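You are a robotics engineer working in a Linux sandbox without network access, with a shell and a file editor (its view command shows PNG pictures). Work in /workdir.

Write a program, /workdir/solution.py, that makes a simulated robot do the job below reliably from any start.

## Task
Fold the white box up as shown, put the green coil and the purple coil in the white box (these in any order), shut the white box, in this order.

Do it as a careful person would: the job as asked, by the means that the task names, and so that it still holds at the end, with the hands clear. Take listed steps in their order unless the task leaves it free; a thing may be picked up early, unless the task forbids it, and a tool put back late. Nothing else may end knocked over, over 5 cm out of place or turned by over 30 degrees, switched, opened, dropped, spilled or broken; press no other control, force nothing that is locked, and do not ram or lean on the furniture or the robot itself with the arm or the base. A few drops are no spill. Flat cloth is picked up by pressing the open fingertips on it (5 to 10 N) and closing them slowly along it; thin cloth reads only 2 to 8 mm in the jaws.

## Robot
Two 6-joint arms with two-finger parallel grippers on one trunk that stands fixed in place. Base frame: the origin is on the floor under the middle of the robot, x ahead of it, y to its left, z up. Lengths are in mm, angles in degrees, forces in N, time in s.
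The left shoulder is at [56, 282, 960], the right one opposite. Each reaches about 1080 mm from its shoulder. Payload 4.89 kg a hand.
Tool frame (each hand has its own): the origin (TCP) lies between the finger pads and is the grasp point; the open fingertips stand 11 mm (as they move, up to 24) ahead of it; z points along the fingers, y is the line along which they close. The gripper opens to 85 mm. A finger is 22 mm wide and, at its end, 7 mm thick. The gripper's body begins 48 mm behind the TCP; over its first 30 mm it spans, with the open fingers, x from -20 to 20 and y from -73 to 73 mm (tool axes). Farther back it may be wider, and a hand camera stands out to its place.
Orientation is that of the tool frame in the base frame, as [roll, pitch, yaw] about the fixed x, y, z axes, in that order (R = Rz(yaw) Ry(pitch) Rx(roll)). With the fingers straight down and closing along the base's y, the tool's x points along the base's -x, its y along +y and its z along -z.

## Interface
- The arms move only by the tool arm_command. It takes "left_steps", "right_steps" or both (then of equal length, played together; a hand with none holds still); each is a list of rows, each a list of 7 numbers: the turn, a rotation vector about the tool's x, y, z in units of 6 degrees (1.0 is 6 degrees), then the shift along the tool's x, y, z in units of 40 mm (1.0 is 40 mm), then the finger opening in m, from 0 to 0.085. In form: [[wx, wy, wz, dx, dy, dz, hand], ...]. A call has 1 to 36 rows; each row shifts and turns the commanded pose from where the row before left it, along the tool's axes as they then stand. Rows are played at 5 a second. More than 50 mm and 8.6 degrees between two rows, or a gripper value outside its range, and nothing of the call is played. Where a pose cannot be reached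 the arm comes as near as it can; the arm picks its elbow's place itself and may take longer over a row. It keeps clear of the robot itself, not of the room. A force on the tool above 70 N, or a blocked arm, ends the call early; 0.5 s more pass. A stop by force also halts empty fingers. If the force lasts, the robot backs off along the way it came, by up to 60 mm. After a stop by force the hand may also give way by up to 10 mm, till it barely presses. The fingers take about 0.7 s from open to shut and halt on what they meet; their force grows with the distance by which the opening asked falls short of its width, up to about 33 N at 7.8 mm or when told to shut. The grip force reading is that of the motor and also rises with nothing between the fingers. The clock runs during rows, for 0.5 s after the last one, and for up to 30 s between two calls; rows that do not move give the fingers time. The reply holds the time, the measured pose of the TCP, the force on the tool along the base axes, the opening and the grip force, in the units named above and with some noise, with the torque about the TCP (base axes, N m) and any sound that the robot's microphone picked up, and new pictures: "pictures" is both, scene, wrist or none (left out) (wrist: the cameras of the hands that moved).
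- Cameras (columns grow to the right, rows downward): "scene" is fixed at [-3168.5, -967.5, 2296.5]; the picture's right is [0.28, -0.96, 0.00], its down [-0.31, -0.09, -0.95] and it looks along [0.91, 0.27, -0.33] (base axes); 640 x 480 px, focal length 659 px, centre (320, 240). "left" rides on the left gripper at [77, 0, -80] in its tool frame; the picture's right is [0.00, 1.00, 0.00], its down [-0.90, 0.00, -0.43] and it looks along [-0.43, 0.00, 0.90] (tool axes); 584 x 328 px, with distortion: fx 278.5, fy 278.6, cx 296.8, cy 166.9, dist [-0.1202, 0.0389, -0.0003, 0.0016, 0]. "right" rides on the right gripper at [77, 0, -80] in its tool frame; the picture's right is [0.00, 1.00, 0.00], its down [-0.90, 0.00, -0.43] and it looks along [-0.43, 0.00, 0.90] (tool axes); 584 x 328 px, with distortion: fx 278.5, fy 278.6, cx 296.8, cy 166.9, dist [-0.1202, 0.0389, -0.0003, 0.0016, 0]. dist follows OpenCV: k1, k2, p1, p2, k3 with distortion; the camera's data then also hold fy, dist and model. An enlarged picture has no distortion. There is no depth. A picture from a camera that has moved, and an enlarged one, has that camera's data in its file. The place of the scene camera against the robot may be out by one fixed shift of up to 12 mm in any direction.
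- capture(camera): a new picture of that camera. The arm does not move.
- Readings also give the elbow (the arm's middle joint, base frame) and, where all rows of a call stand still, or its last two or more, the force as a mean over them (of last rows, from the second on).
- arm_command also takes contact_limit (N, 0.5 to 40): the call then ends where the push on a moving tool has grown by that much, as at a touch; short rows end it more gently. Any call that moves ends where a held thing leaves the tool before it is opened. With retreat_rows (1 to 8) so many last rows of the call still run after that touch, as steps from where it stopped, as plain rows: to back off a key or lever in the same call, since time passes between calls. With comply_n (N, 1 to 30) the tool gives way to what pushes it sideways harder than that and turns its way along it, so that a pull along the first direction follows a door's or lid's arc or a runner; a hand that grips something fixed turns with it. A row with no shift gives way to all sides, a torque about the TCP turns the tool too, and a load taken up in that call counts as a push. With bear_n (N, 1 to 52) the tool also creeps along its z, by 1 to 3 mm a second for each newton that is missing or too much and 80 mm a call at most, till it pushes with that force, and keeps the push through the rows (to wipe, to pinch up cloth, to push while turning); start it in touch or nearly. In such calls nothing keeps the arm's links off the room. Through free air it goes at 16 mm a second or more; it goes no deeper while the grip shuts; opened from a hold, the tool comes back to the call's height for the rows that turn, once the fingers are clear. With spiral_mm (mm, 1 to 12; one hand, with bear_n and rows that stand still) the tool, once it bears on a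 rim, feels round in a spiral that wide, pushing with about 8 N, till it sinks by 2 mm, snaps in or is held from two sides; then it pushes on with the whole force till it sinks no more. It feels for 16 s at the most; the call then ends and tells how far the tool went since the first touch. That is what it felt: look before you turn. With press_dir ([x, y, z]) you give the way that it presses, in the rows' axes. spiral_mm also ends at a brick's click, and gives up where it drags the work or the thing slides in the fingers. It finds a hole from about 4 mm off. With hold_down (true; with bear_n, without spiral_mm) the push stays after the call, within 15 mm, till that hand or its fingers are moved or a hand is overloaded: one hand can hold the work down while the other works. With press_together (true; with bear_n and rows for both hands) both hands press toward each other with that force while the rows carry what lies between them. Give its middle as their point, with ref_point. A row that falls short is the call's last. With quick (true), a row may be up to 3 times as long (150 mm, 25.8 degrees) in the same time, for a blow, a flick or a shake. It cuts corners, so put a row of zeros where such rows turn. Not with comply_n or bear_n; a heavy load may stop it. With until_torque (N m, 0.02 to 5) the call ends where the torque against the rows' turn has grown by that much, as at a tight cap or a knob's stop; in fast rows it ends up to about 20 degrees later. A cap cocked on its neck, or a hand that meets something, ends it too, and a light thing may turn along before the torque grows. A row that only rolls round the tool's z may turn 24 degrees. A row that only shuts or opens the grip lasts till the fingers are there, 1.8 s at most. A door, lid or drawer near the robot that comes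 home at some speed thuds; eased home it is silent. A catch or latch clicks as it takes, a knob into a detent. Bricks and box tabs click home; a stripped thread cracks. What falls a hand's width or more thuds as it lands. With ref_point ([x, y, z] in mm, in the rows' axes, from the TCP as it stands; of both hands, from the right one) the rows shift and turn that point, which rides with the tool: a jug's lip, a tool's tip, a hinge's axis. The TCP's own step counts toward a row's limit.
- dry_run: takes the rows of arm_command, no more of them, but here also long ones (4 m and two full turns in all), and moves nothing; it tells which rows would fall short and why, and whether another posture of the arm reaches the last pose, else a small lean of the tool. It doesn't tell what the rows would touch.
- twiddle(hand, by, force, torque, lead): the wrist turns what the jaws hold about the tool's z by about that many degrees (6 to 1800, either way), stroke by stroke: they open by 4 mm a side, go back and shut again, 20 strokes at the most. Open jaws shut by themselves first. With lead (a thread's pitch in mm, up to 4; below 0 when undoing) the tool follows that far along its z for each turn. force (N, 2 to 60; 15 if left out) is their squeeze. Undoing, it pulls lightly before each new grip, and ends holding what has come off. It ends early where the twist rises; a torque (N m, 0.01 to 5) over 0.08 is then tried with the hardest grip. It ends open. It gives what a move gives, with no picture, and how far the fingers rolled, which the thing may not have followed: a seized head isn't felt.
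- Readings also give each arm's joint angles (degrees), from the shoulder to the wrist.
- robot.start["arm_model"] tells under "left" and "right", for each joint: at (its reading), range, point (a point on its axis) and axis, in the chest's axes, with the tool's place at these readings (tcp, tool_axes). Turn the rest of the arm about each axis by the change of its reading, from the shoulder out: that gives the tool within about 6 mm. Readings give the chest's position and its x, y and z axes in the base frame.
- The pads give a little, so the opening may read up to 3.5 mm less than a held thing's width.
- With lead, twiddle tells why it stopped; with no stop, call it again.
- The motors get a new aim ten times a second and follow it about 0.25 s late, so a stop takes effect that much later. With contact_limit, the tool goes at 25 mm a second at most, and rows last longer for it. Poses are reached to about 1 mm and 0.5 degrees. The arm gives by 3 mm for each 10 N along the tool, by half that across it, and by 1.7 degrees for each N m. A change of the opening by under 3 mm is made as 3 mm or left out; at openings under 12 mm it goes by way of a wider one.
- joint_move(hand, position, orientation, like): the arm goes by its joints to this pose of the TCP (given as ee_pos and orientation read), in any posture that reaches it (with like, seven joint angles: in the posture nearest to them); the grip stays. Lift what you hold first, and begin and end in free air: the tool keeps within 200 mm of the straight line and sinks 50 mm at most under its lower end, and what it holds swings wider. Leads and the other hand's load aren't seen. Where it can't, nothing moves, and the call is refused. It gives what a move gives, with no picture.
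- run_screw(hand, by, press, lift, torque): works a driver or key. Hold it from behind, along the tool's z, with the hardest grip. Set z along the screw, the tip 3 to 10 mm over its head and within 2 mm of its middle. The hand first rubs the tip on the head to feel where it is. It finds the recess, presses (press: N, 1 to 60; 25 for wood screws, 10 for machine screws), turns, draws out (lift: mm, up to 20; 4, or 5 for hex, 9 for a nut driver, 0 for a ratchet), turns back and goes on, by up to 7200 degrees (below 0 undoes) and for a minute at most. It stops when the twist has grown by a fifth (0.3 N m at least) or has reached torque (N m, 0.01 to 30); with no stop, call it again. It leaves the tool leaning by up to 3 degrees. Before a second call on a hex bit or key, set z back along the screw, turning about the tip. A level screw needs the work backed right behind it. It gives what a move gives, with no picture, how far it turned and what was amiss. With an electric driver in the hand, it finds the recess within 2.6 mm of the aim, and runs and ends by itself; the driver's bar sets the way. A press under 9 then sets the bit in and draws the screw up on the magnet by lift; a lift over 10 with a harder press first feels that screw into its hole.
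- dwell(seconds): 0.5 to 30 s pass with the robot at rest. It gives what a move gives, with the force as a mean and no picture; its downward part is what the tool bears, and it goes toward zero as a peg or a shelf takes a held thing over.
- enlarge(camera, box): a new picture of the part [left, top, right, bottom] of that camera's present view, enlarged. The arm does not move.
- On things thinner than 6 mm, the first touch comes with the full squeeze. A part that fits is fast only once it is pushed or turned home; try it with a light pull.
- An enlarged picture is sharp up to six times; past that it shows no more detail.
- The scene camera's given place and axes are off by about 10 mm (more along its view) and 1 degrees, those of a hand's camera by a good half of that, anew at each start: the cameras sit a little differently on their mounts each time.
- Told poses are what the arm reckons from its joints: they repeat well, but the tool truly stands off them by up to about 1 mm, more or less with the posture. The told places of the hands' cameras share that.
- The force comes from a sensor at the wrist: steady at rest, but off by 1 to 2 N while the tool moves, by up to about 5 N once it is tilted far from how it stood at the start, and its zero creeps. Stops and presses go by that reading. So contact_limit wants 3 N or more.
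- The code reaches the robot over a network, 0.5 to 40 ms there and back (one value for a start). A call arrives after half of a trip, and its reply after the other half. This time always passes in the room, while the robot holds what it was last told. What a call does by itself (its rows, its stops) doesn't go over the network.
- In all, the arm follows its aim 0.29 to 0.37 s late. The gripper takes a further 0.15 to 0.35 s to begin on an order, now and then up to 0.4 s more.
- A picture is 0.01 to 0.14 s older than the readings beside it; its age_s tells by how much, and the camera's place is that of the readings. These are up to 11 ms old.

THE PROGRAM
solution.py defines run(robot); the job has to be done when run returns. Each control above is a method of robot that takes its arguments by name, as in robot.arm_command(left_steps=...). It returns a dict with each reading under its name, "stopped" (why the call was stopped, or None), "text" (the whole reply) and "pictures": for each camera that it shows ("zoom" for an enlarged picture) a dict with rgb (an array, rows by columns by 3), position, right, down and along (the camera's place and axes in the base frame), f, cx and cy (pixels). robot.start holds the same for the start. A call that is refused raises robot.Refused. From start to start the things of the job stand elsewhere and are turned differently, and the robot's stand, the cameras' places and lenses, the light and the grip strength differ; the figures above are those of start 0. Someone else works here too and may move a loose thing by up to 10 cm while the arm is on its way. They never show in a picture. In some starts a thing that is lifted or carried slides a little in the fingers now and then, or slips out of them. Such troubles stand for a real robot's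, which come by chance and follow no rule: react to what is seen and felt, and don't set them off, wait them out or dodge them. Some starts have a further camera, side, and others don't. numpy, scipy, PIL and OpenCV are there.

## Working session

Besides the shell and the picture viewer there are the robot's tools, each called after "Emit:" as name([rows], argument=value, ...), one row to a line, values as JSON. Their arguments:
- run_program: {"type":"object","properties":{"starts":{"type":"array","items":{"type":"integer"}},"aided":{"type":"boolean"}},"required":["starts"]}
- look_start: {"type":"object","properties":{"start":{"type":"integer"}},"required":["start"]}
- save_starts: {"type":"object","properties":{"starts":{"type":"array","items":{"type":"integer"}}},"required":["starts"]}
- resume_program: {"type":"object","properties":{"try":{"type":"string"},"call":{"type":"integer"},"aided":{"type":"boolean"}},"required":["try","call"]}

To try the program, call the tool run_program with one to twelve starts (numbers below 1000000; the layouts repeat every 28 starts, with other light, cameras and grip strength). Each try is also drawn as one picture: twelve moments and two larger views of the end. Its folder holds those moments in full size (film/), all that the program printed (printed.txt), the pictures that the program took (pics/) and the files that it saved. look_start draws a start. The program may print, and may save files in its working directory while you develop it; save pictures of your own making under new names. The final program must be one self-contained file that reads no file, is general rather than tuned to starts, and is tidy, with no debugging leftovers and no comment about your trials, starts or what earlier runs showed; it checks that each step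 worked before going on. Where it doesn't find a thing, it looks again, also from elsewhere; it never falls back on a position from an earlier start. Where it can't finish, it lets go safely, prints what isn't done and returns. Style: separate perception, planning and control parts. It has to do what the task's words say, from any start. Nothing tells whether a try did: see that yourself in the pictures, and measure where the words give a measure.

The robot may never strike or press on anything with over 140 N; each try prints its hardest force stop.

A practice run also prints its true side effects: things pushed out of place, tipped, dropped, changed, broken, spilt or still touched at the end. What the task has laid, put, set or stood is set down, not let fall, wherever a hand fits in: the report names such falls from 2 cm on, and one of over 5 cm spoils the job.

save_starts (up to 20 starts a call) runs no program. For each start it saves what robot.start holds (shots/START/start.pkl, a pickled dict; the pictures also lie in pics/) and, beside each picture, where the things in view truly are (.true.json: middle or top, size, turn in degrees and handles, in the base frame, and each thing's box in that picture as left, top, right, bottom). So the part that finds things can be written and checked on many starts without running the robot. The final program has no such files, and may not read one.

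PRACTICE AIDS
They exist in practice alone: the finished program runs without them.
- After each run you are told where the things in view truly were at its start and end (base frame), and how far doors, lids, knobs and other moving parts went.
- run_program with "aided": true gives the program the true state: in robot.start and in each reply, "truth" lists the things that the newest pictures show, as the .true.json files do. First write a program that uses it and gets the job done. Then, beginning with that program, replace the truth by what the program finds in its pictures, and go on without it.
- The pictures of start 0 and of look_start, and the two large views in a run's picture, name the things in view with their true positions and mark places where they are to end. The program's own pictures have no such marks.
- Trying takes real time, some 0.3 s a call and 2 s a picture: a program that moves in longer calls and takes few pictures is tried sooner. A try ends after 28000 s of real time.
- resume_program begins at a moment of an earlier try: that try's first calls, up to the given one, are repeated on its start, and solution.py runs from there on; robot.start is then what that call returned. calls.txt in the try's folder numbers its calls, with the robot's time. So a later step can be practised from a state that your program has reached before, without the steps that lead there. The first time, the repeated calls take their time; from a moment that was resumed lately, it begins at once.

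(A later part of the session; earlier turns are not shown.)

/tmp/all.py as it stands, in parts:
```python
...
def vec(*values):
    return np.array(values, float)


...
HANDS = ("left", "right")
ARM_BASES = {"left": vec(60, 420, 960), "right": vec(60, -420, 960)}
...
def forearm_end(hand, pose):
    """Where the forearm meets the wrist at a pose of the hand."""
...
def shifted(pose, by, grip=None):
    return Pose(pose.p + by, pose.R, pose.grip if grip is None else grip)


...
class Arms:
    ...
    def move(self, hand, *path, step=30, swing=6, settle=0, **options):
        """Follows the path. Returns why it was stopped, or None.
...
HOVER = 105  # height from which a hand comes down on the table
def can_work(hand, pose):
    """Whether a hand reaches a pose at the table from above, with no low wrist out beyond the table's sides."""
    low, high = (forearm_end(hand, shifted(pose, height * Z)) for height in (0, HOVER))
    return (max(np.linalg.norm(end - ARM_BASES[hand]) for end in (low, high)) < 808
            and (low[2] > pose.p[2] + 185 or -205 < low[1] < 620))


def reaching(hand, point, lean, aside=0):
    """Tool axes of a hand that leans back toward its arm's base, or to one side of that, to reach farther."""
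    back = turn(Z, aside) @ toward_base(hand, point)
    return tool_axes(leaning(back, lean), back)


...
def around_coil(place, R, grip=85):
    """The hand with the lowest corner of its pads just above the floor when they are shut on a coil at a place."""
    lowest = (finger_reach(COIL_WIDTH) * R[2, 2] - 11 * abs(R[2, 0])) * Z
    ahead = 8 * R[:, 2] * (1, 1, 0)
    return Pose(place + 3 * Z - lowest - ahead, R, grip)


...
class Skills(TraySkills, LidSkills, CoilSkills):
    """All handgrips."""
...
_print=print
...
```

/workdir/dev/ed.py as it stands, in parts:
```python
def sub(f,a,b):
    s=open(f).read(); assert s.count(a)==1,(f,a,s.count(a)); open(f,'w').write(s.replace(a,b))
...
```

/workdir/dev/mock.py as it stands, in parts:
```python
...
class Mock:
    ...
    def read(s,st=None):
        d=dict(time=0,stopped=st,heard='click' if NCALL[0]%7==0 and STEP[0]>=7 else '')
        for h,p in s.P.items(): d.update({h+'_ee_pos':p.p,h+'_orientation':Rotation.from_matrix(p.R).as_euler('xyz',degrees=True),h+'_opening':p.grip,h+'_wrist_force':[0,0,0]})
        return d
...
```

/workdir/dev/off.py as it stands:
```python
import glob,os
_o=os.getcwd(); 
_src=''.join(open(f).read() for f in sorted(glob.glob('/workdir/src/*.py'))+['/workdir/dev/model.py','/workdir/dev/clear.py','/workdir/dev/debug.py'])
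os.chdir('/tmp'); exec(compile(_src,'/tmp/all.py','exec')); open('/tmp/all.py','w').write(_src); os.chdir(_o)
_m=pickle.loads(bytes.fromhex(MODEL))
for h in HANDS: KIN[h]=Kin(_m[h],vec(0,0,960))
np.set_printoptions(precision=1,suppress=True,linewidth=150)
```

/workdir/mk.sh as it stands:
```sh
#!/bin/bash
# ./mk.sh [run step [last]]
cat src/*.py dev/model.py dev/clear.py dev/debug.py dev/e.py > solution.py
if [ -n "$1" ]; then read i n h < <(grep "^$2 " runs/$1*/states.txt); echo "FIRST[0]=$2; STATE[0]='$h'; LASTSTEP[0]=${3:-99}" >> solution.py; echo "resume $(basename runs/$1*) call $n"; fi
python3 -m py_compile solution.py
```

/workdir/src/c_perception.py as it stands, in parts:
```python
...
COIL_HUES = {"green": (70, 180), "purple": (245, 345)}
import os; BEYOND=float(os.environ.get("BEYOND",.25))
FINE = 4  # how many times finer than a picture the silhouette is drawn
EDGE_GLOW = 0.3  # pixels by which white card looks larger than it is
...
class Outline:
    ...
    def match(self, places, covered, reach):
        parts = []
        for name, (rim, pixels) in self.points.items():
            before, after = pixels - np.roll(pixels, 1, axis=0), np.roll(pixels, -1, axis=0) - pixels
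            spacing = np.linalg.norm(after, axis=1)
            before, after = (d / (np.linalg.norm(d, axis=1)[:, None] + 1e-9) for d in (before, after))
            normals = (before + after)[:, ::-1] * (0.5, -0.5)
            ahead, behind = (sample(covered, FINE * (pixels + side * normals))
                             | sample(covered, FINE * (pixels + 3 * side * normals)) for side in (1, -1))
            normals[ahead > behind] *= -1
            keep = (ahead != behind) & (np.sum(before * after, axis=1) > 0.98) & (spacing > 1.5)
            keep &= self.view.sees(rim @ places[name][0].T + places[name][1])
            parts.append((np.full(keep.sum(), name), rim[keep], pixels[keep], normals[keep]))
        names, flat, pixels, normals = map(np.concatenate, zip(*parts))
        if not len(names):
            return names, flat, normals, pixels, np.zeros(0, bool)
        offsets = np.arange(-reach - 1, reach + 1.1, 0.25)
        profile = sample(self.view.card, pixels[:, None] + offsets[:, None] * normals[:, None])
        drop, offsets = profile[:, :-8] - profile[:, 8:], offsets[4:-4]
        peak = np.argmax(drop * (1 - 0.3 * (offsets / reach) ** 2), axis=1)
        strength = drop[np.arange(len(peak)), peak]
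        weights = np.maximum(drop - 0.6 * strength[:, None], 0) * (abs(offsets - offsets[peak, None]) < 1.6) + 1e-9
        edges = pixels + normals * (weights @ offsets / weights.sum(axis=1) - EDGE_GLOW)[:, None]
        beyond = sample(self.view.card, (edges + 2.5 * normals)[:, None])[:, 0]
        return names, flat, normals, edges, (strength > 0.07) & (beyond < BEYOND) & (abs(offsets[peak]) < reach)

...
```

```bash
cd /workdir && cat src/e_skills.py
```

```text
# ------------------------------------------------------------------ skills

CLEAR = 120  # TCP height over the table at which a hand passes over the open box
CLAMP_U = -28  # where along the front wall the right hand works
ASIDE = {"left": vec(540, 450, 0), "right": vec(500, -340, 0)}


class Hands:
    """Moves that all handgrips share. self.box is where the box was last seen."""

    def __init__(self, arms):
        self.arms, self.box = arms, None

    def lift_clear(self, hand, height=CLEAR):
        self.arms.rise(hand, self.box.origin[2] + height)

    def park(self, hand):
        pose = Pose(ASIDE[hand] + (self.box.origin[2] + 260) * Z, DOWN, 85)
        if level_distance(self.arms.pose(hand).p, pose.p) > 5:
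            self.lift_clear(hand, 230)
            self.arms.go(hand, pose)

    def park_both(self):
        for hand in self.highest_first():
            self.park(hand)

    def highest_first(self):
        return sorted(HANDS, key=lambda hand: -self.arms.pose(hand).p[2])

    def withdraw(self, hand):
        """Takes a hand away from wherever it was stopped; a coil in its jaws is first set down."""
        arms = self.arms
        arms.resync(hand)
        if arms.aim[hand].grip == 0 and arms.opening(hand) > 0.6 * COIL_WIDTH:
            arms.move(hand, shifted(arms.aim[hand], -100 * Z), contact_limit=5, step=5)
        if 2 < arms.opening(hand) < 80:
            arms.move(hand, arms.aim[hand]._replace(grip=min(arms.opening(hand) + 18, 85)), settle=3)
        self.park(hand)

    def come_down(self, hand, pose, height=CLEAR):
        """Crosses over at a safe height and comes straight down to a pose, feeling for anything in the way."""
        arms, table = self.arms, self.box.origin[2]
        self.lift_clear(hand, height)
        above = shifted(pose, max(0, table + height - pose.p[2]) * Z)
        start = arms.aim[hand].p
        arms.arrive(hand, shifted(above, (start - above.p) * (0.35, 0.35, start[2] > above.p[2])), above)
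        arms.go(hand, pose, contact_limit=12)

    def hold_down(self, hand, u, v, newtons=35, side=None):
        """Pins the card to the table with the shut fingers, leaning out of the other hand's way."""
        if side is None:
            side = self.box.V if hand == "left" else -self.box.V
        self.come_down(hand, tips_at(self.box.at(u, v, 14), tool_axes(leaning(side, 32), side - Z)))
        self.arms.press(hand, newtons, keep=True)

    def drag(self, hand, points, newtons):
        """Takes the card along a way on the table, by the friction of the shut fingertips."""
        R = dragging_axes(hand, points)
        poses = [tips_at(point + 12 * Z, R) for point in points]
        self.come_down(hand, poses[0])
        self.arms.press(hand, newtons)
        sink = (self.arms.aim[hand].p - poses[0].p) * Z
        self.arms.press(hand, newtons, *[shifted(pose, sink) for pose in poses], step=8, settle=2)
        self.lift_clear(hand)

    def slide(self, goal):
        self.park("right")
        self.drag("left", slide_path(self.box, goal), 14)
        self.box = box_about(goal.at(0, PIVOT), self.box.yaw)

    def swing(self):
        """Turns the box by one end while the other hand holds its pivot."""
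        hand, points, yaw = swing_path(self.box)
        self.park_both()
        self.hold_down(other_hand(hand), 0, PIVOT, 7, vec(-0.4, 1 if hand == "right" else -1, 0))
        self.drag(hand, points, 22)
        self.box = box_about(self.box.at(0, PIVOT), yaw)
        self.park_both()

    def push_edge(self, hand, outward, newtons):
        """Brings the fingers up against a card's edge and pushes on it. Returns the force reading before."""
        arms = self.arms
        zero = arms.force(hand)
        if not arms.move(hand, shifted(arms.aim[hand], -20 * outward), contact_limit=4, step=2):
            raise Failure("no card edge where one should be")
        sag = 0.45 * (outward @ X) + 0.1  # a push along x also makes the arm give upward
        for _ in range(4):
            missing = newtons - (arms.force(hand) - zero) @ outward
            if missing < 2:
                break
            arms.go(hand, shifted(arms.aim[hand], -missing / 2.6 * (outward + sag * Z)), step=2.5, settle=2)
        return zero

    def lift_edge(self, hand, hinge, outward, length, R, on_table):
        """Presses the shut fingers' side on a flat panel's edge and swings it up by friction, slowly at first.

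        Returns the hinge as the touch has placed it and the height of the fingertips.
        """
        arms = self.arms
        for newtons in (14, 17, 20):
            beside = self.beside(hinge, outward, R)
            self.come_down(hand, beside(length + 8, 6), 50 if newtons > 14 else CLEAR)
            if on_table:
                arms.move(hand, beside(length + 8, -6), contact_limit=4, step=1.5)
            else:
                arms.go(hand, beside(length + 8, -3), settle=2)
            zero = self.push_edge(hand, outward, newtons)
            start, edge = arms.aim[hand], arms.pose(hand).p
            hinge = hinge + outward * ((edge - beside(length, 0).p) @ outward)
            radius = length - (edge - start.p) @ outward - 1
            arms.go(hand, *[shifted(start, outward * (radius * cos(a) - radius - 1) + Z * radius * sin(a))
                            for a in (*range(1, 16), *range(16, 28, 2), *range(28, 49, 4))])
            if (arms.force(hand) - zero) @ (outward + Z) > 3.5:
                return hinge, arms.aim[hand].p[2] - beside(0, 0).p[2]
        raise Failure("the card's edge slips off the fingers")

    @staticmethod
    def beside(hinge, outward, R):
        """Poses of the upright shut fingers, by the gap from a hinge to their side and the height of their tips."""
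        return lambda gap, height: tips_at(hinge + outward * (gap + 11) + height * Z, R)

    def fold(self, hand, hinge, outward, length, angle, R, now=0, on_table=True):
        """Folds a panel over from the angle at which it stands now, and lets the crease set."""
        arms, lever = self.arms, length - 10
        if now < 30:
            hinge, lowest = self.lift_edge(hand, hinge, outward, length, R, on_table)
        else:
            lowest = length * sin(min(now, 62)) - 12
            self.come_down(hand, self.beside(hinge, outward, R)(length + 8, lowest))
        beside = self.beside(hinge, outward, R)

        def pushing(a):
            if a <= 90:
                return beside(length * cos(a) + 1.5 * sin(a), max(lowest, length * sin(a) - 8.5))
            return beside(lever * cos(a) + 1.5 * sin(a), 1.5 + lever * sin(a) - 1.5 * cos(a))

        arms.go(hand, *map(pushing, np.linspace(62, angle, 14)), contact_limit=35)
        arms.wait(8)
        arms.go(hand, *map(pushing, np.linspace(angle, 70, 8)))
        self.lift_clear(hand)

    def clamp_pose(self, grip):
        """The jaws astride the finished front wall, with the hand leaning toward the robot."""
        box = self.box
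        return tips_at(box.at(CLAMP_U, -73.1, 33), tool_axes(leaning(-box.U, 50), -box.U - Z))._replace(grip=grip)

    def clamp_front(self):
        self.come_down("right", self.clamp_pose(30))
        self.arms.set_grip("right", 0)
        if not 6 < self.arms.opening("right") < 13:
            raise Failure("the front wall is not in the jaws")

    def unclamp_front(self):
        arms = self.arms
        arms.set_grip("right", 30)
        arms.go("right", shifted(arms.aim["right"], -70 * arms.aim["right"].R[:, 2]))


class TraySkills(Hands):
    """Handgrips that make the tray."""

    def fold_side(self, which, angle, now):
        box, a = self.box, SIGNS[which]
        self.fold("left", box.at(a * 76.5, 35), a * box.U, 51, angle, DOWN, now, on_table=a > 0)

    def fold_ear(self, hand, which, end, side, start=-45, seconds=0.5):
        """Sweeps an ear round against the inside of its side, which stands at an angle, and holds it there."""
        box, a, b = self.box, SIGNS[which], SIGNS[end]
        up, inward = box.way(a * cos(side), 0, sin(side)), box.way(-a * sin(side), 0, cos(side))

        def pushing(ear):
            along, normal = b * box.V * cos(ear) + inward * sin(ear), b * box.V * sin(ear) - inward * cos(ear)
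            R = tool_axes(-Z - normal * np.interp(ear, [60, 120], [0, 0.14]), -box.U)
            thickness = 1.5 - (FINGER_HULL @ R.T @ normal).min()
            return tips_at(box.at(a * 76.5, b * 73.2, 1.5) + 13 * up + 42 * along + thickness * normal, R)

        self.come_down(hand, pushing(start))
        self.arms.go(hand, *map(pushing, np.arange(162, start, -9)[::-1]), contact_limit=20)
        self.arms.wait(seconds)
        self.arms.go(hand, *map(pushing, np.linspace(162, 60, 10)))
        self.lift_clear(hand)

    def on_inner_wall(self, wall, roll, along):
        """A point on the inner wall's outer face and its normal, by the front wall's angle and the roll over its top."""
        way = lambda a: self.box.way(0, -cos(a), sin(a))
        normal = way(wall + roll - 90)
        return (self.box.at(0, -76.5, 1.5) + 51.2 * way(wall) + 6.8 * way(wall + roll / 2)
                + along * way(wall + roll) + 1.5 * normal), normal

    def raise_front(self, hand):
        """Creases the front wall and the inner wall so that they stay up far enough to get behind them."""
        arms, box = self.arms, self.box
        self.lift_edge(hand, box.at(0, -131.2), -box.V, 51.5, tool_axes(-Z, -box.V), on_table=True)
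        arms.go(hand, shifted(arms.aim[hand], 10 * Z), shifted(arms.aim[hand], 18 * Z - 25 * box.V), step=5)
        R = tool_axes(leaning(-box.V, 15), -box.V)

        def pushing(wall, roll):
            if wall + roll < 75:
                point = self.on_inner_wall(wall, roll, 48.1)[0] + 13 * R[:, 2]
            else:
                point = self.on_inner_wall(wall, roll, 36)[0]
            point[2] = max(point[2], box.origin[2] + 7)
            return tips_at(point + 11 * R[:, 0], R)

        arms.go(hand, shifted(pushing(0, 10), -12 * box.V))
        arms.go(hand, *[pushing(0, roll) for roll in range(10, 43, 8)],
                *[pushing(wall, 42) for wall in np.linspace(5, 92, 18)], pushing(92, 51), pushing(92, 60), settle=3)
        arms.go(hand, *[pushing(*angles) for angles in np.linspace((92, 60), (25, 10), 12)])

    def hold_back_ears(self, hand):
        """Holds the box by the tops of its back ears, and draws these together to stand the sides upright."""
        arms, box = self.arms, self.box
        self.come_down(hand, tips_at(box.at(0, 76, 64), tool_axes(-Z, box.V), 85))
        arms.press(hand, 8)
        arms.press(hand, 20, arms.aim[hand]._replace(grip=74), settle=8, keep=True)

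    def rolling(self, wall, roll, grip=None):
        """The inner finger against the inner wall while the outer finger backs the front wall."""
        box = self.box
        lean = min(35, (180 - roll) / 2)
        R, inward = tool_axes(leaning(-box.V, lean), -box.U), box.way(0, cos(lean), sin(lean))
        point, normal = self.on_inner_wall(wall, roll, np.interp(roll, [90, 150], [35, 32]))
        point += CLAMP_U * box.U
        tip = point - min((inward * y - R[:, 2] * z for y, z in FINGER_SIDE), key=lambda corner: corner @ normal)
        grip = grip or (box.local(tip)[1] + 78) / cos(lean)
        return tips_at(tip - inward * grip / 2, R, grip)

    def tip_front_over(self, hand):
        """Stands the front wall up and tips the inner wall in over the front ears."""
        wide = self.rolling(90, 90).grip
        start = self.rolling(26, 5, wide)
        self.come_down(hand, shifted(start, -60 * start.R[:, 2]))
        self.arms.go(hand, *[self.rolling(*angles, wide) for angles in np.linspace((26, 5), (90, 30), 12)],
                     *[self.rolling(90, roll, wide) for roll in range(35, 91, 5)], settle=2)
        self.arms.go(hand, *[self.rolling(90, roll) for roll in range(94, 111, 4)])

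    def catch_front(self, hand):
        """Gets the jaws round a front wall that was rolled before and has sprung back."""
        end = self.rolling(90, 110)
        inward = end.R[:, 1] * np.sign(end.R[:, 1] @ self.box.V)
        outer_tip = end.p + end.R[:, 2] * finger_reach(end.grip) - inward * end.grip / 2
        closing = [tips_at(outer_tip + inward * grip / 2, end.R, grip) for grip in np.linspace(85, end.grip, 8)]
        self.come_down(hand, shifted(closing[0], -55 * self.box.V))
        self.arms.go(hand, *closing, step=6, settle=2)

    def roll_front(self, hand):
        """Rolls the inner wall down over the front ears, till it and the front wall are between the jaws."""
        for rolls in (range(114, 131, 4), range(134, 151, 4), range(153, 166, 3), range(168, 177, 2)):
            self.arms.go(hand, *[self.rolling(90, roll) for roll in rolls], settle=2)

    def bear_on_top(self, hand, newtons):
        """Pushes straight down, with no push to the side, till the hand bears with a force or something clicks."""
        arms = self.arms
        for _ in range(12):
            force = arms.force(hand)
            if force[2] > newtons - 2 or self.is_locked():
                return
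            down = min((newtons - force[2]) / 2.3, 6)
            aside = force / 4 + (force[2] > 3) * 0.2 * down * toward_base(hand, arms.aim[hand].p)
            if arms.move(hand, shifted(arms.aim[hand], aside * (1, 1, 0) - down * Z), step=3, settle=2):
                return

    def lock_front(self):
        """Drives the inner wall's tabs home: the right jaws bring them over their slots, the left hand presses."""
        arms, box = self.arms, self.box
        arms.set_grip("right", 18)
        arms.go("right", self.clamp_pose(18), settle=2)
        for u in (20, 35, 12, 28):
            for _ in range(3):
                arms.set_grip("right", 0)
                if arms.opening("right") < 10:
                    break
                arms.set_grip("right", 15)
            above = tips_at(box.at(u, -69, 64), tool_axes(-Z, box.V))
            self.come_down("left", above, 100)
            self.bear_on_top("left", 42)
            arms.move("right", arms.aim["right"]._replace(grip=14), settle=3)
            self.bear_on_top("left", 64)
            arms.go("left", above)
            if self.is_locked():
                return
        raise Failure("the tabs did not click home")

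    def is_locked(self):
        return "click" in self.arms.sounds


class LidSkills(Hands):
    """Handgrips on the lid."""

    def fold_flap(self, angle, now):
        box = self.box
        self.fold("left", box.at(0, 270.5), box.V, 42.5, angle, tool_axes(-Z, box.V), now)

    def fold_wing(self, which, angle, now):
        box, a = self.box, SIGNS[which]
        self.fold("left", box.at(a * 72, 222), a * box.U, 43, angle, DOWN, now, on_table=a > 0)

    def on_lid(self, wall, lid, along, inward, u=0):
        """A point on the lid when the back wall and the lid are folded by these angles."""
        box = self.box
        way = lambda a: box.way(0, cos(a), sin(a))
        return box.at(u, 76.5, 1.5) + 51.2 * way(wall) + along * way(wall + lid) + inward * way(wall + lid + 90)

    def raise_lid(self, hand):
        """Stands the back wall and the lid up by the far wing and lets the crease set."""
        arms, box = self.arms, self.box

        def holding(wall, grip=0, back=0):
            lengthwise, inward = box.way(0, cos(wall), sin(wall)), box.way(0, -sin(wall), cos(wall))
            wing = inward * cos(7) - box.U * sin(7)
            R = tool_axes(-wing * cos(50) - lengthwise * sin(50), lengthwise)
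            return Pose(self.on_lid(wall, 0, 85, 0, 72) + 22 * wing - R[:, 2] * (12 + back), R, grip)

        self.come_down(hand, holding(0, 26, 50))
        arms.go(hand, holding(0, 26), contact_limit=12)
        arms.set_grip(hand, 0)
        arms.go(hand, *map(holding, np.linspace(6, 90, 15)))
        arms.wait(6)
        arms.go(hand, *map(holding, np.linspace(84, 48, 7)))
        arms.set_grip(hand, 26)
        arms.go(hand, holding(48, 26, 70))

    def behind_lid(self, point, lean, grip=0):
        """The hand leaning back, with the tip of its front finger's pad on a point."""
        box = self.box
        R = tool_axes(leaning(box.V, lean), -box.U)
        return tips_at(point + grip / 2 * box.way(0, cos(lean), -sin(lean)), R, grip)

    def pushing_lid(self, wall, lid, along, grip=0, lean=25):
        """The front finger against the outside of the lid, or against its free end while it leans far back."""
        slope = 180 - wall - lid - lean
        if slope > 90:
            R = self.behind_lid(self.box.origin, lean).R
            back = self.box.way(0, cos(lean), -sin(lean))
            return self.behind_lid(self.on_lid(wall, lid, 143, 0) + (143 - along) * R[:, 2] + 14.5 * back, lean)
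        bulge = max(y * sin(slope) - z * cos(slope) for y, z in FINGER_SIDE)
        return self.behind_lid(self.on_lid(wall, lid, along, -1.5 - bulge), lean, grip)

    def straddling(self, lid):
        """The open hand with one fingertip behind the back wall and the other on the lid."""
        slope, grip = 90 - lid, np.interp(lid, [52, 70, 90], [80, 74, 68])
        lean = slope + np.degrees(np.arcsin((1.5 - 2.5 * sin(slope) + 14 * cos(slope)) / grip))
        return self.behind_lid(self.box.at(0, 79, 38.7) - grip * self.box.way(0, cos(lean), -sin(lean)), lean, grip)

    def in_front(self, point):
        """The shut fingers, leaning forward, against a point from the front."""
        return touching(point, -self.box.V, tool_axes(leaning(-self.box.V, 43), -self.box.U))

    def on_flap(self, lid, flap):
        along, outward = (self.box.way(0, cos(90 + lid + a), sin(90 + lid + a)) for a in (flap, flap - 90))
        return self.in_front(self.on_lid(90, lid, 143, 0) + 26 * along + 1.5 * outward)

    def bring_lid_over(self, wall, lid):
        """Pushes the lid up and over the clamped tray, and ends astride the lid and the back wall."""
        arms, wall, lid = self.arms, min(wall, 90) - 12, np.clip(lid, 0, 52)
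        stations = [(max(a, wall), max(b, lid)) for a, b in ((0, 0), (60, 3), (85, 8), (90, 35), (90, 52))]
        self.come_down("left", self.pushing_lid(*stations[0], 124), 210)
        arms.go("left", *[self.pushing_lid(*angles, 124) for a, b in zip(stations, stations[1:])
                          for angles in np.linspace(a, b, 6)[1:]], settle=2)
        arms.go("left", self.pushing_lid(90, 52, 67), step=10)
        arms.go("left", *[self.pushing_lid(90, 52, 67, grip) for grip in range(8, 81, 8)], settle=3)
        arms.go("left", self.pushing_lid(90, 52, 68, 80, 38), self.straddling(52), self.straddling(54), settle=2)

    def tuck_flap(self):
        """The left hand lowers the lid while the right hand steers the flap in behind the front wall."""
        arms, box = self.arms, self.box
        front = lambda v, w: self.in_front(box.at(0, v, w))
        arms.go("right", shifted(arms.aim["right"], -100 * box.V))
        arms.arrive("right", front(-115, 28))
        arms.go("right", front(-78, 28), step=6, settle=2)
        arms.go("left", *map(self.straddling, (58, 64, 70)), settle=2)
        arms.go("right", front(-100, 28), front(-100, 85), self.on_flap(70, 55))
        arms.go("right", *[self.on_flap(70, flap) for flap in range(62, 111, 6)], settle=2)
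        arms.go("right", self.on_flap(73, 113), settle=2)
        for lid in (76, 83):
            arms.go("left", self.straddling(lid), settle=2)
        arms.go("right", front(-100, 70), front(-160, 70))
        for lid in (86, 90, 91):
            arms.go("left", self.straddling(lid), settle=2)
        arms.wait(6)
        arms.go("left", shifted(arms.aim["left"], 15 * Z + 3 * box.V), step=4)


class CoilSkills(Hands):
    """Handgrips on a coil. Its place is the point of the floor under its middle."""

    def hover_over(self, hand, place, R):
        self.come_down(hand, shifted(around_coil(place, R), HOVER * Z), 130)

    def holds_coil(self, hand):
        return self.arms.opening(hand) > 0.6 * COIL_WIDTH

    def sink_over(self, hand, place, R):
        """Lowers the open jaws round a coil. Returns whether they met nothing."""
        pose = around_coil(place, R)
        self.arms.go(hand, shifted(pose, 60 * Z), settle=1)
        return not self.arms.move(hand, pose, contact_limit=8)

    def carry_coil(self, hand, place, R, height):
        """Grips the coil between the open jaws, brings it to a place at a height and sets it down there by touch."""
        arms, pose = self.arms, around_coil(place, R, 0)
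        arms.set_grip(hand, 0)
        if not self.holds_coil(hand):
            raise Failure("the jaws shut on nothing")
        height += self.box.origin[2] - place[2]
        arms.go(hand, shifted(arms.aim[hand], (pose.p[2] + height - arms.aim[hand].p[2]) * Z))
        if self.holds_coil(hand):
            arms.go(hand, shifted(pose, height * Z), settle=1)
        if self.holds_coil(hand):
            arms.move(hand, shifted(pose, -6 * Z), contact_limit=5, step=5)
        if not self.holds_coil(hand):
            raise Failure("the coil slipped out of the jaws")
        if arms.pose(hand).p[2] > pose.p[2] + 18:
            raise Failure("the coil came down on something")
        arms.set_grip(hand, 70)
        self.lift_clear(hand, 130)


class Skills(TraySkills, LidSkills, CoilSkills):
    """All handgrips."""
```

```bash
cd /workdir && cat dev/mock.py dev/debug.py last.sh dev/ed.py; cat dev/clear.py | head -80
```

```text
exec(open('/workdir/dev/off.py').read())
LOG=sys.stdout
class Mock:
    class Refused(Exception): pass
    def __init__(s):
        s.P={h:Pose(vec(544,y,1000),DOWN,85) for h,y in(('left',273),('right',-134))}; s.start=s.read()
    def read(s,st=None):
        d=dict(time=0,stopped=st,heard='click' if NCALL[0]%7==0 and STEP[0]>=7 else '')
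        for h,p in s.P.items(): d.update({h+'_ee_pos':p.p,h+'_orientation':Rotation.from_matrix(p.R).as_euler('xyz',degrees=True),h+'_opening':p.grip,h+'_wrist_force':[0,0,0]})
        return d
    def dwell(s,**k): return s.read()
    def capture(s,camera): return dict(pictures={camera:None})
    def arm_command(s,**k):
        st=None
        for h in HANDS:
            R_=k.get(h+'_steps')
            if R_:
                if k.get('contact_limit',99)<6: R_=R_[:max(1,len(R_)*2//5)]; st='contact'
                for r in R_:
                    p,R,g=s.P[h]; assert np.linalg.norm(r[3:6])<1.25 and np.linalg.norm(r[:3])<8.6/6
                    s.P[h]=Pose(p+R@vec(*r[3:6])*40,R@Rotation.from_rotvec(vec(*r[:3])*6,degrees=True).as_matrix(),r[6]*1000)
                if 'bear_n' in k and len(R_)<9 and not np.any(np.array(R_)[:,:6]): s.P[h]=shifted(s.P[h],-10*Z)
        return s.read(st)
_log=log
def log(*a):
    if '!!' in str(a[0]) or '==' in str(a[0]): _print(*a)
Eyes.take=lambda s,h:None
Scene.watch=lambda s,hand,v=40,tilt=18:s.eyes.look(hand,s.box.at(0,v),tilt=tilt,distance=340)
Scene.note_coil=lambda s,v,c:True
def fit_box(v,b,f,**k): return Sighting(b,f,1,{})
Skills.holds_coil=lambda s,h:True
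is_bare_table=lambda *a:True
Skills.clamp_front=lambda s:s.come_down('right',s.clamp_pose(30))
_cc=Skills.carry_coil
def cc(s,*a):
    try: _cc(s,*a)
    except Failure: s.lift_clear(a[0],130)
Skills.carry_coil=cc
for edge,coils in((576,[(670,-72),(995,103)]),(690,[(747,49),(1050,-70)])):
    _print('#########',edge); j=Job(Mock()); j.scene.edge=(edge,0); j.skills.box=BoxFrame(860,315,740,5) if edge>600 else BoxFrame(746,245,740,-179); j.scene.coils={c:vec(*p,740) for c,p in zip(COIL_HUES,coils)}
    j.scene.study()
    for n,st in j.steps()[1:]:
        _print('==',n); STEP[0]=7*('lock' in n); st()
    _print(NCALL)

import json, pickle, sys, zlib, time as _time
LOG=open('log.txt','w')
def log(*a): print(*a,file=LOG); LOG.flush()
def f1(v): return '['+','.join('%.1f'%x for x in v)+']'
A=vec; rot=turn; Rot=Rotation
TH={}; NCALL=[0]; ABORT=[True]; KIN={}; VIEWS=[]; PEEK=[True]
def take(r):
    for t in r.get('truth') or []:
        TH[t['name'] if t['name']!='coil' else 'coil%d'%len([k for k in TH if k.startswith('coil')])]=t
class Proxy:
    def __init__(s,robot): s._r=robot
    def __getattr__(s,n):
        f=getattr(s._r,n)
        if n in('start','Refused'): return f
        def g(*a,**k):
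            NCALL[0]+=1; r=f(*a,**k)
            if r.get('truth'):
                for k_ in [k_ for k_ in TH if k_.startswith('coil')]: del TH[k_]
                TH.clear(); take(r)
            return r
        return g
_move=Arms.move; _init=Arms.__init__
def dinit(s,robot):
    _init(s,Proxy(robot)); m=robot.start.get('arm_model') or pickle.loads(bytes.fromhex(MODEL))
    for h in HANDS: KIN[h]=Kin(m[h],vec(0,0,960))
    take(robot.start)
def caller():
    f=sys._getframe(2)
    while f.f_code.co_name in('go','arrive','dmove','rise','lift_clear','come_down','press','set_grip'): f=f.f_back
    return '%s:%d'%(f.f_code.co_name,f.f_lineno)
def dmove(s,hand,*path,**k):
    tag=caller(); other=HANDS[hand=='left']; o=s.pose(other); So=KIN[other].spheres(o.p,o.R,o.grip)[0]; worst=1e9; miss=0; wall=0
    P=s.subdivide(s.aim[hand],path,k.get('step',30),k.get('swing',6))
    for q in P[::3]+P[-1:]:
        S,e=KIN[hand].spheres(q.p,q.R,q.grip); worst=min(worst,gap(S,So)[0]); miss=max(miss,e); wall=max(wall,abs(KIN[hand].fk(KIN[hand].q)[2][2:,1]).max()*(hand=='left'))
    if worst<20 or miss>2 or wall>640: log('   !! gap %.0f miss %.0f wall %.0f'%(worst,miss,wall),tag,hand,f1(s.aim[hand].p),f1(P[-1].p))
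    n=len(s.sounds); st=_move(s,hand,*path,**k); p=s.pose(hand)
    if n<len(s.sounds) and not s.sounds[n:].strip(): s.sounds=s.sounds[:n]
    log(tag,'#%d t=%.0f'%(NCALL[0],s.readings['time']),hand[0].upper(),'p'+f1(p.p),'e'+f1(p.p-s.aim[hand].p),'F'+f1(s.force(hand)),'o%.1f'%p.grip,'| oF'+f1(s.force(other)),(st or '').replace('stopped in ','').replace('the force on the tool','F')[:50],s.sounds[n:].strip())
    return st
Arms.move=dmove; Arms.__init__=dinit
SHORT={'near side':'ls','far side':'rs','near front ear':'lfe','far front ear':'rfe','near back ear':'lbe','far back ear':'rbe','front wall':'fw','wall top':'wt','inner wall':'iw','back wall':'bw','lid':'L','near wing':'llw','far wing':'rlw','flap':'lf'}
def angles():
    ab=lambda n:''.join(w[0] for w in n.split()[2:]).replace('l','L',1) if n.endswith(' lid') else ''.join(w[0] for w in n.split()[2:])
    return {ab(t['name']):t['now'] for t in TH.values() if 'now' in t}
def peek(arms,tag='',cam='scene',only=None):
    if not PEEK[0]: return
    r=arms.robot.capture(camera=cam); b=TH.get('white box'); an=angles()
    if not b: return
    log('  LOOK',tag,'%d,%d,%d y%d t%d'%(*b.get('centre'),b.get('yaw'),b.get('tilt')),' '.join('%s%.0f'%(k,an[k]) for k in (only.split() if only else SHORT.values()) if abs(an.get(k,0))>2))
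def wrap(cls,name,after=None,before=None):
    f=getattr(cls,name)
    def g(s,*a,**k):
        if before: before(s,*a,**k)
        r=f(s,*a,**k)
        if after: after(s,r,*a,**k)
        return r
    setattr(cls,name,g)
def told(s,r,*a,**k):
    b=TH.get('white box'); B=s.box; an=angles()
    log('  SEE',f1(B.origin),'y%.1f'%B.yaw,*(['err',f1(B.origin-vec(*b['centre'])+Z),'%.1f'%(B.yaw-b['yaw'])] if b else []),'sup%.2f'%LAST[0],' '.join('%s%.0f/%s'%(SHORT[n],s.folds[n],'%.0f'%an[SHORT[n]] if SHORT[n] in an else '?') for n in SHORT if n in UNS[0]))
LAST=[0]; _fit=fit_box
def fit_box(*a,**k):
    r=_fit(*a,**k); LAST[0]=r.support
    if r.support<=GOOD_SUPPORT: log('   poor fit %.2f'%r.support)
    if k.get('calibrate'): log('  MOUNT',*[f1(m) for m in r.mounts.values()])
    return r
UNS=[()]; wrap(Scene,'watch',told,lambda s,*a,**k:UNS.__setitem__(0,set(s.unsure))); wrap(Scene,'study',told)
wrap(Scene,'survey',lambda s,r:log('  EDGE',f1(s.edge)))
def coiltold(s,r,view,colour):
    T=[vec(*t['centre']) for k,t in TH.items() if k.startswith('coil')]
    log('  COIL',colour,f1(s.coils[colour]) if r else None,*(['err',f1(min((s.coils[colour]-t for t in T),key=np.linalg.norm))] if r and T else []))
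wrap(Scene,'note_coil',coiltold)
def keepview(s,v,hand):
    pic=dict(v.picture); pic['rgb']=cv2.imencode('.png',pic['rgb'])[1].tobytes()
    with open('views.pkl','ab') as f: pickle.dump(dict(n=NCALL[0],hand=hand,pic=pic,poses=[tuple(s.arms.pose(h)) for h in HANDS],mount=v.mount,truth=list(TH.values())),f)
wrap(Eyes,'take',keepview)
_print=print
def print(*a,**k):
    if 'file' not in k: _print('  PRINT',*a,file=LOG)
    _print(*a,**k)
STEP=[0]; FIRST=[0]; LASTSTEP=[99]; STATE=[None]
def state(j):
    s=j.scene; B=s.box
    return dict(box=B and (*B.origin,B.yaw),folds=s.folds,unsure=s.unsure,coils=s.coils,edge=s.edge,mounts=s.eyes.mounts,pinned=j.pinned,sounds=j.arms.sounds,aim={h:tuple(j.arms.aim[h]) for h in HANDS},n=NCALL[0])
def restore(j,d):
    s=j.scene; j.skills.box=BoxFrame(*d['box']); s.folds=d['folds']; s.unsure=d.get('unsure',set()); s.coils=d['coils']; s.edge=d['edge']; s.eyes.mounts=d['mounts']; j.pinned=d['pinned']; NCALL[0]=d['n']; j.arms.sounds=d.get('sounds','')
    for h in HANDS: j.arms.aim[h]=Pose(*d['aim'][h])
_attempt=Job.attempt
def dattempt(j,step):
    i=STEP[0]; STEP[0]+=1
    if i<FIRST[0]: return
    if i==FIRST[0] and STATE[0]:
        restore(j,pickle.loads(zlib.decompress(bytes.fromhex(STATE[0]))))
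        globals()['is_bare_table']=lambda *a:True
    if i>LASTSTEP[0]: raise SystemExit
    with open('states.txt','a') as f: _print(i,NCALL[0],zlib.compress(pickle.dumps(state(j))).hex(),file=f)
    log('== STEP',i,j.steps()[i][0],'call',NCALL[0]); return _attempt(j,step)
Job.attempt=dattempt
#!/bin/bash
d=$(ls -d runs/* | sort -V | tail -1); echo $d; grep -vE "^(rise|set_grip|${2:-zzz}):.*\] *$" $d/log.txt | cut -c1-${1:-170}
def sub(f,a,b):
    s=open(f).read(); assert s.count(a)==1,(f,a,s.count(a)); open(f,'w').write(s.replace(a,b))
def between(f,a,b,new):
    s=open(f).read(); assert s.count(a)==1,(f,a,s.count(a)); i=s.index(a); j=s.index(b,i); open(f,'w').write(s[:i]+new+s[j:])
G,B,C,P,S,J=['/workdir/src/'+n+'.py' for n in 'a_geometry b_control c_perception d_planning e_skills f_job'.split()]
def hand_pts(g):
    P=[]; tl=finger_reach(g)
    for sy in(1,-1):
        for z in np.arange(tl-7,tl-44,-9):
            for x in(-4,4): P.append((x,sy*(g/2+6.5),z,7.5))
        a=A(sy*(g/2+12),tl-45); c=A(sy*(53+g*.13),-62-g*.3); d=A(sy*(25+g*.42),tl-47)
        for t in np.linspace(0,1,7):
            for q in(a+(A(sy*13,-70)-a)*t,d+(c-d)*t):
                for x in(-10,10): P.append((x,q[0],q[1],10))
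    for y in(-24,0,24):
        for z in(-68,-85): P.append((0,y,z,21))
    for z in np.arange(-125,-255,-15): P.append((0,0,z,40))
    for z in(-105,):
        for x,y in((0,18),(0,-18),(18,0),(-18,0)): P.append((x,y,z,21))
    P+=[(83,0,-95,20),(60,0,-110,9),(48,0,-117,9),(-42,0,-95,20),(-42,0,-110,20)]
    return np.array(P,float)
class Kin:
    def __init__(s,m,chest):
        s.m=m; s.ix=[0,1,3,4,5,6]; s.q0=np.array(m['at'])[s.ix]; s.pt=np.array(m['point'])[s.ix]+chest; s.ax=np.array(m['axis'])[s.ix]
        s.p0=np.array(m['tcp'])+chest; s.R0=np.array(m['tool_axes']).T; s.rng=np.array(m['range'])[s.ix]; s.q=s.q0.copy()
    def fk(s,q):
        R=np.eye(3); t=np.zeros(3); pts=[]; axs=[]
        for i in range(6):
            p=R@s.pt[i]+t; a=R@s.ax[i]; pts.append(p); axs.append(a); Q=rot(a,q[i]-s.q0[i]); R=Q@R; t=Q@(t-p)+p
        return R@s.p0+t,R@s.R0,np.array(pts),np.array(axs)
    def ik(s,p,R):
        q=s.q.copy()
        for it in range(80):
            pp,RR,pts,axs=s.fk(q); e=np.r_[p-pp,200*Rot.from_matrix(R@RR.T).as_rotvec()]
            if np.linalg.norm(e)<.3: break
            J=np.vstack([np.cross(axs,pp-pts).T,200*axs.T]); d=np.degrees(J.T@np.linalg.solve(J@J.T+100*np.eye(6),e))
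            q=np.clip(q+d*min(1,15/np.abs(d).max()),s.rng[:,0],s.rng[:,1])
        s.q=q; return q,np.linalg.norm(e)
    def spheres(s,p,R,g):
        q,err=s.ik(p,R); _,_,pts,axs=s.fk(q); H=hand_pts(g); S=[np.c_[p+H[:,:3]@R.T,H[:,3]]]; w=p-242*R[:,2]
        seg=lambda a,b,r: np.c_[np.linspace(a,b,max(2,int(np.linalg.norm(a-b)/20))),np.full(max(2,int(np.linalg.norm(a-b)/20)),r)]
        S+=[seg(w-15*R[:,2],w,42),seg(w,pts[4]+15*unit(pts[4]-w),42),seg(pts[4],pts[3],42),seg(pts[3],pts[2],45)]
        return np.vstack(S),err
def gap(a,b):
    D=np.linalg.norm(a[:,None,:3]-b[None,:,:3],axis=2)-a[:,None,3]-b[None,:,3]; i,k=np.unravel_index(D.argmin(),D.shape); return D.min(),i,k
```

```bash
cd /workdir && python3 - <<'E'
exec(open('dev/ed.py').read())
sub(C,'import os; BEYOND=float(os.environ.get("BEYOND",.25))\n','BARE = 0.28  # most that a place may look like card if it lies beyond an edge\n')
sub(C,'(beyond < BEYOND)','(beyond < BARE)')
sub('dev/mock.py',"Skills.carry_coil=cc","Skills.carry_coil=cc\nArms.force=lambda s,h:vec(0,0,0)\n_le=Skills.lift_edge\ndef pe(s,hand,outward,n):\n    s.arms.move(hand,shifted(s.arms.aim[hand],-20*outward),contact_limit=4,step=2); return -20*outward\nSkills.push_edge=pe")
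E
./mk.sh && cat dev/off.py && time python3 dev/mock.py 2>&1 | tail -50
```

```text
import glob,os
_o=os.getcwd(); 
_src=''.join(open(f).read() for f in sorted(glob.glob('/workdir/src/*.py'))+['/workdir/dev/model.py','/workdir/dev/clear.py','/workdir/dev/debug.py'])
os.chdir('/tmp'); exec(compile(_src,'/tmp/all.py','exec')); open('/tmp/all.py','w').write(_src); os.chdir(_o)
_m=pickle.loads(bytes.fromhex(MODEL))
for h in HANDS: KIN[h]=Kin(_m[h],vec(0,0,960))
np.set_printoptions(precision=1,suppress=True,linewidth=150)
######### 576
== slide the blank into reach
   !! gap 123 miss 64 wall 0 park:735 right [791.7,94.7,860.0] [791.7,94.7,970.0]
== fold the far side
== fold the near side
== fold the back ears
== fold the front ears
== raise the front wall
== roll and lock the front wall
== fold the lid's flap
== fold the far wing
== fold the near wing
== raise the lid
   !! gap 14 miss 0 wall 388 fold_ear:893 left [564.9,219.7,779.0] [583.5,140.3,778.8]
   !! gap 14 miss 0 wall 384 fold_ear:895 left [583.5,140.3,778.8] [584.5,210.9,779.0]
== put the coils in the box
== shut the box
[369]
######### 690
== slide the blank into reach
Traceback (most recent call last):
  File "/workdir/dev/mock.py", line 48, in <module>
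    _print('==',n); STEP[0]=7*('lock' in n); st()
                                             ~~^^
  File "/tmp/all.py", line 1323, in lay_out
    self.move_aside(colour, route)
    ~~~~~~~~~~~~~~~^^^^^^^^^^^^^^^
  File "/tmp/all.py", line 1461, in move_aside
    self.set_aside(colour, *self.approach(colour), route)
                            ~~~~~~~~~~~~~^^^^^^^^
  File "/tmp/all.py", line 1445, in approach
    hand, R = coil_grasp(scene.coils[colour], scene.other_coils(colour), scene.box, bool(scene.folds))
              ~~~~~~~~~~^^^^^^^^^^^^^^^^^^^^^^^^^^^^^^^^^^^^^^^^^^^^^^^^^^^^^^^^^^^^^^^^^^^^^^^^^^^^^^
  File "/tmp/all.py", line 689, in coil_grasp
    raise Failure("a coil is out of reach")
Failure: a coil is out of reach
real	0m3.627s
user	0m3.581s
sys	0m0.222s
```

```bash
cd /workdir && cat > /tmp/t.py <<'E'
exec(open('/workdir/dev/off.py').read())
import json
for c in ((1050,-70),(1040,-104),(1034,-155),(1017,-202),(995,103),(990,28),(980,9)):
    coil=vec(*c,740); _print(c)
    for hand in HANDS:
        out=[]
        for lean in range(5,66,5):
            for aside in (0,-20,-40) if hand=='right' else (0,20,40):
                R=reaching(hand,coil,lean,aside); pose=around_coil(coil,R)
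                low,high=(forearm_end(hand,shifted(pose,h*Z)) for h in(0,HOVER))
                d=max(np.linalg.norm(e-ARM_BASES[hand]) for e in(low,high))
                if d<815: out.append('%d/%d d%.0f y%.0f z%.0f%s'%(lean,aside,d,low[1],low[2],'*' if can_work(hand,pose) else ''))
        _print('  ',hand,out[:9])
E
python3 /tmp/t.py
```

```text
(1050, -70)
   left []
   right ['40/0 d806 y-263 z887', '45/0 d797 y-267 z866', '45/-20 d809 y-209 z867', '50/0 d792 y-270 z844', '50/-20 d805 y-208 z845', '55/0 d789 y-274 z821', '55/-20 d803 y-206 z822', '60/0 d789 y-276 z797', '60/-20 d804 y-204 z798*']
(1040, -104)
   left []
   right ['30/0 d811 y-282 z926', '35/0 d796 y-286 z907', '35/-20 d805 y-240 z908', '40/0 d785 y-291 z887', '40/-20 d796 y-239 z888', '45/0 d777 y-295 z866', '45/-20 d789 y-237 z867', '50/0 d771 y-298 z844', '50/-20 d785 y-236 z845']
(1034, -155)
   left []
   right ['25/0 d808 y-319 z943', '25/-20 d815 y-286 z944', '30/0 d791 y-324 z926', '30/-20 d799 y-284 z927', '35/0 d775 y-328 z907', '35/-20 d785 y-282 z908', '35/-40 d809 y-238 z916', '40/0 d765 y-332 z887', '40/-20 d775 y-280 z888']
(1017, -202)
   left []
   right ['20/0 d799 y-355 z959*', '20/-20 d804 y-328 z960*', '25/0 d780 y-359 z944', '25/-20 d787 y-325 z944', '25/-40 d805 y-293 z950', '30/0 d762 y-362 z926', '30/-20 d771 y-323 z927', '30/-40 d792 y-285 z934', '35/0 d747 y-366 z907']
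(995, 103)
   left ['20/0 d804 y272 z959*', '20/20 d810 y245 z960', '25/0 d786 y278 z943*', '25/20 d793 y244 z944*', '25/40 d811 y211 z950', '30/0 d768 y283 z926*', '30/20 d777 y243 z927*', '30/40 d798 y204 z934*', '35/0 d753 y288 z907*']
   right ['50/0 d813 y-132 z844', '55/0 d810 y-136 z821', '60/0 d810 y-139 z797', '65/0 d813 y-142 z773']
(990, 28)
   left ['25/0 d808 y215 z943*', '25/20 d815 y181 z944', '30/0 d790 y221 z926*', '30/20 d799 y181 z927*', '35/0 d775 y227 z907*', '35/20 d785 y181 z908*', '35/40 d809 y135 z916', '40/0 d764 y232 z887*', '40/20 d775 y181 z888*']
   right ['30/0 d814 y-173 z926', '35/0 d798 y-180 z907*', '35/-20 d808 y-134 z908*', '40/0 d788 y-186 z887*', '40/-20 d798 y-134 z888*', '45/0 d780 y-191 z866*', '45/-20 d791 y-134 z867*', '50/0 d774 y-195 z844*', '50/-20 d787 y-133 z845*']
(980, 9)
   left ['25/0 d806 y199 z943*', '25/20 d813 y165 z944', '30/0 d789 y205 z926*', '30/20 d797 y166 z927*', '35/0 d773 y212 z907*', '35/20 d783 y166 z908*', '35/40 d807 y120 z916*', '40/0 d763 y217 z887*', '40/20 d774 y166 z888*']
   right ['25/0 d814 y-183 z943', '30/0 d796 y-190 z926*', '30/-20 d805 y-150 z927*', '35/0 d781 y-196 z907*', '35/-20 d791 y-151 z908*', '35/-40 d815 y-105 z916', '40/0 d770 y-202 z887*', '40/-20 d781 y-151 z888*', '40/-40 d807 y-99 z896*']
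```

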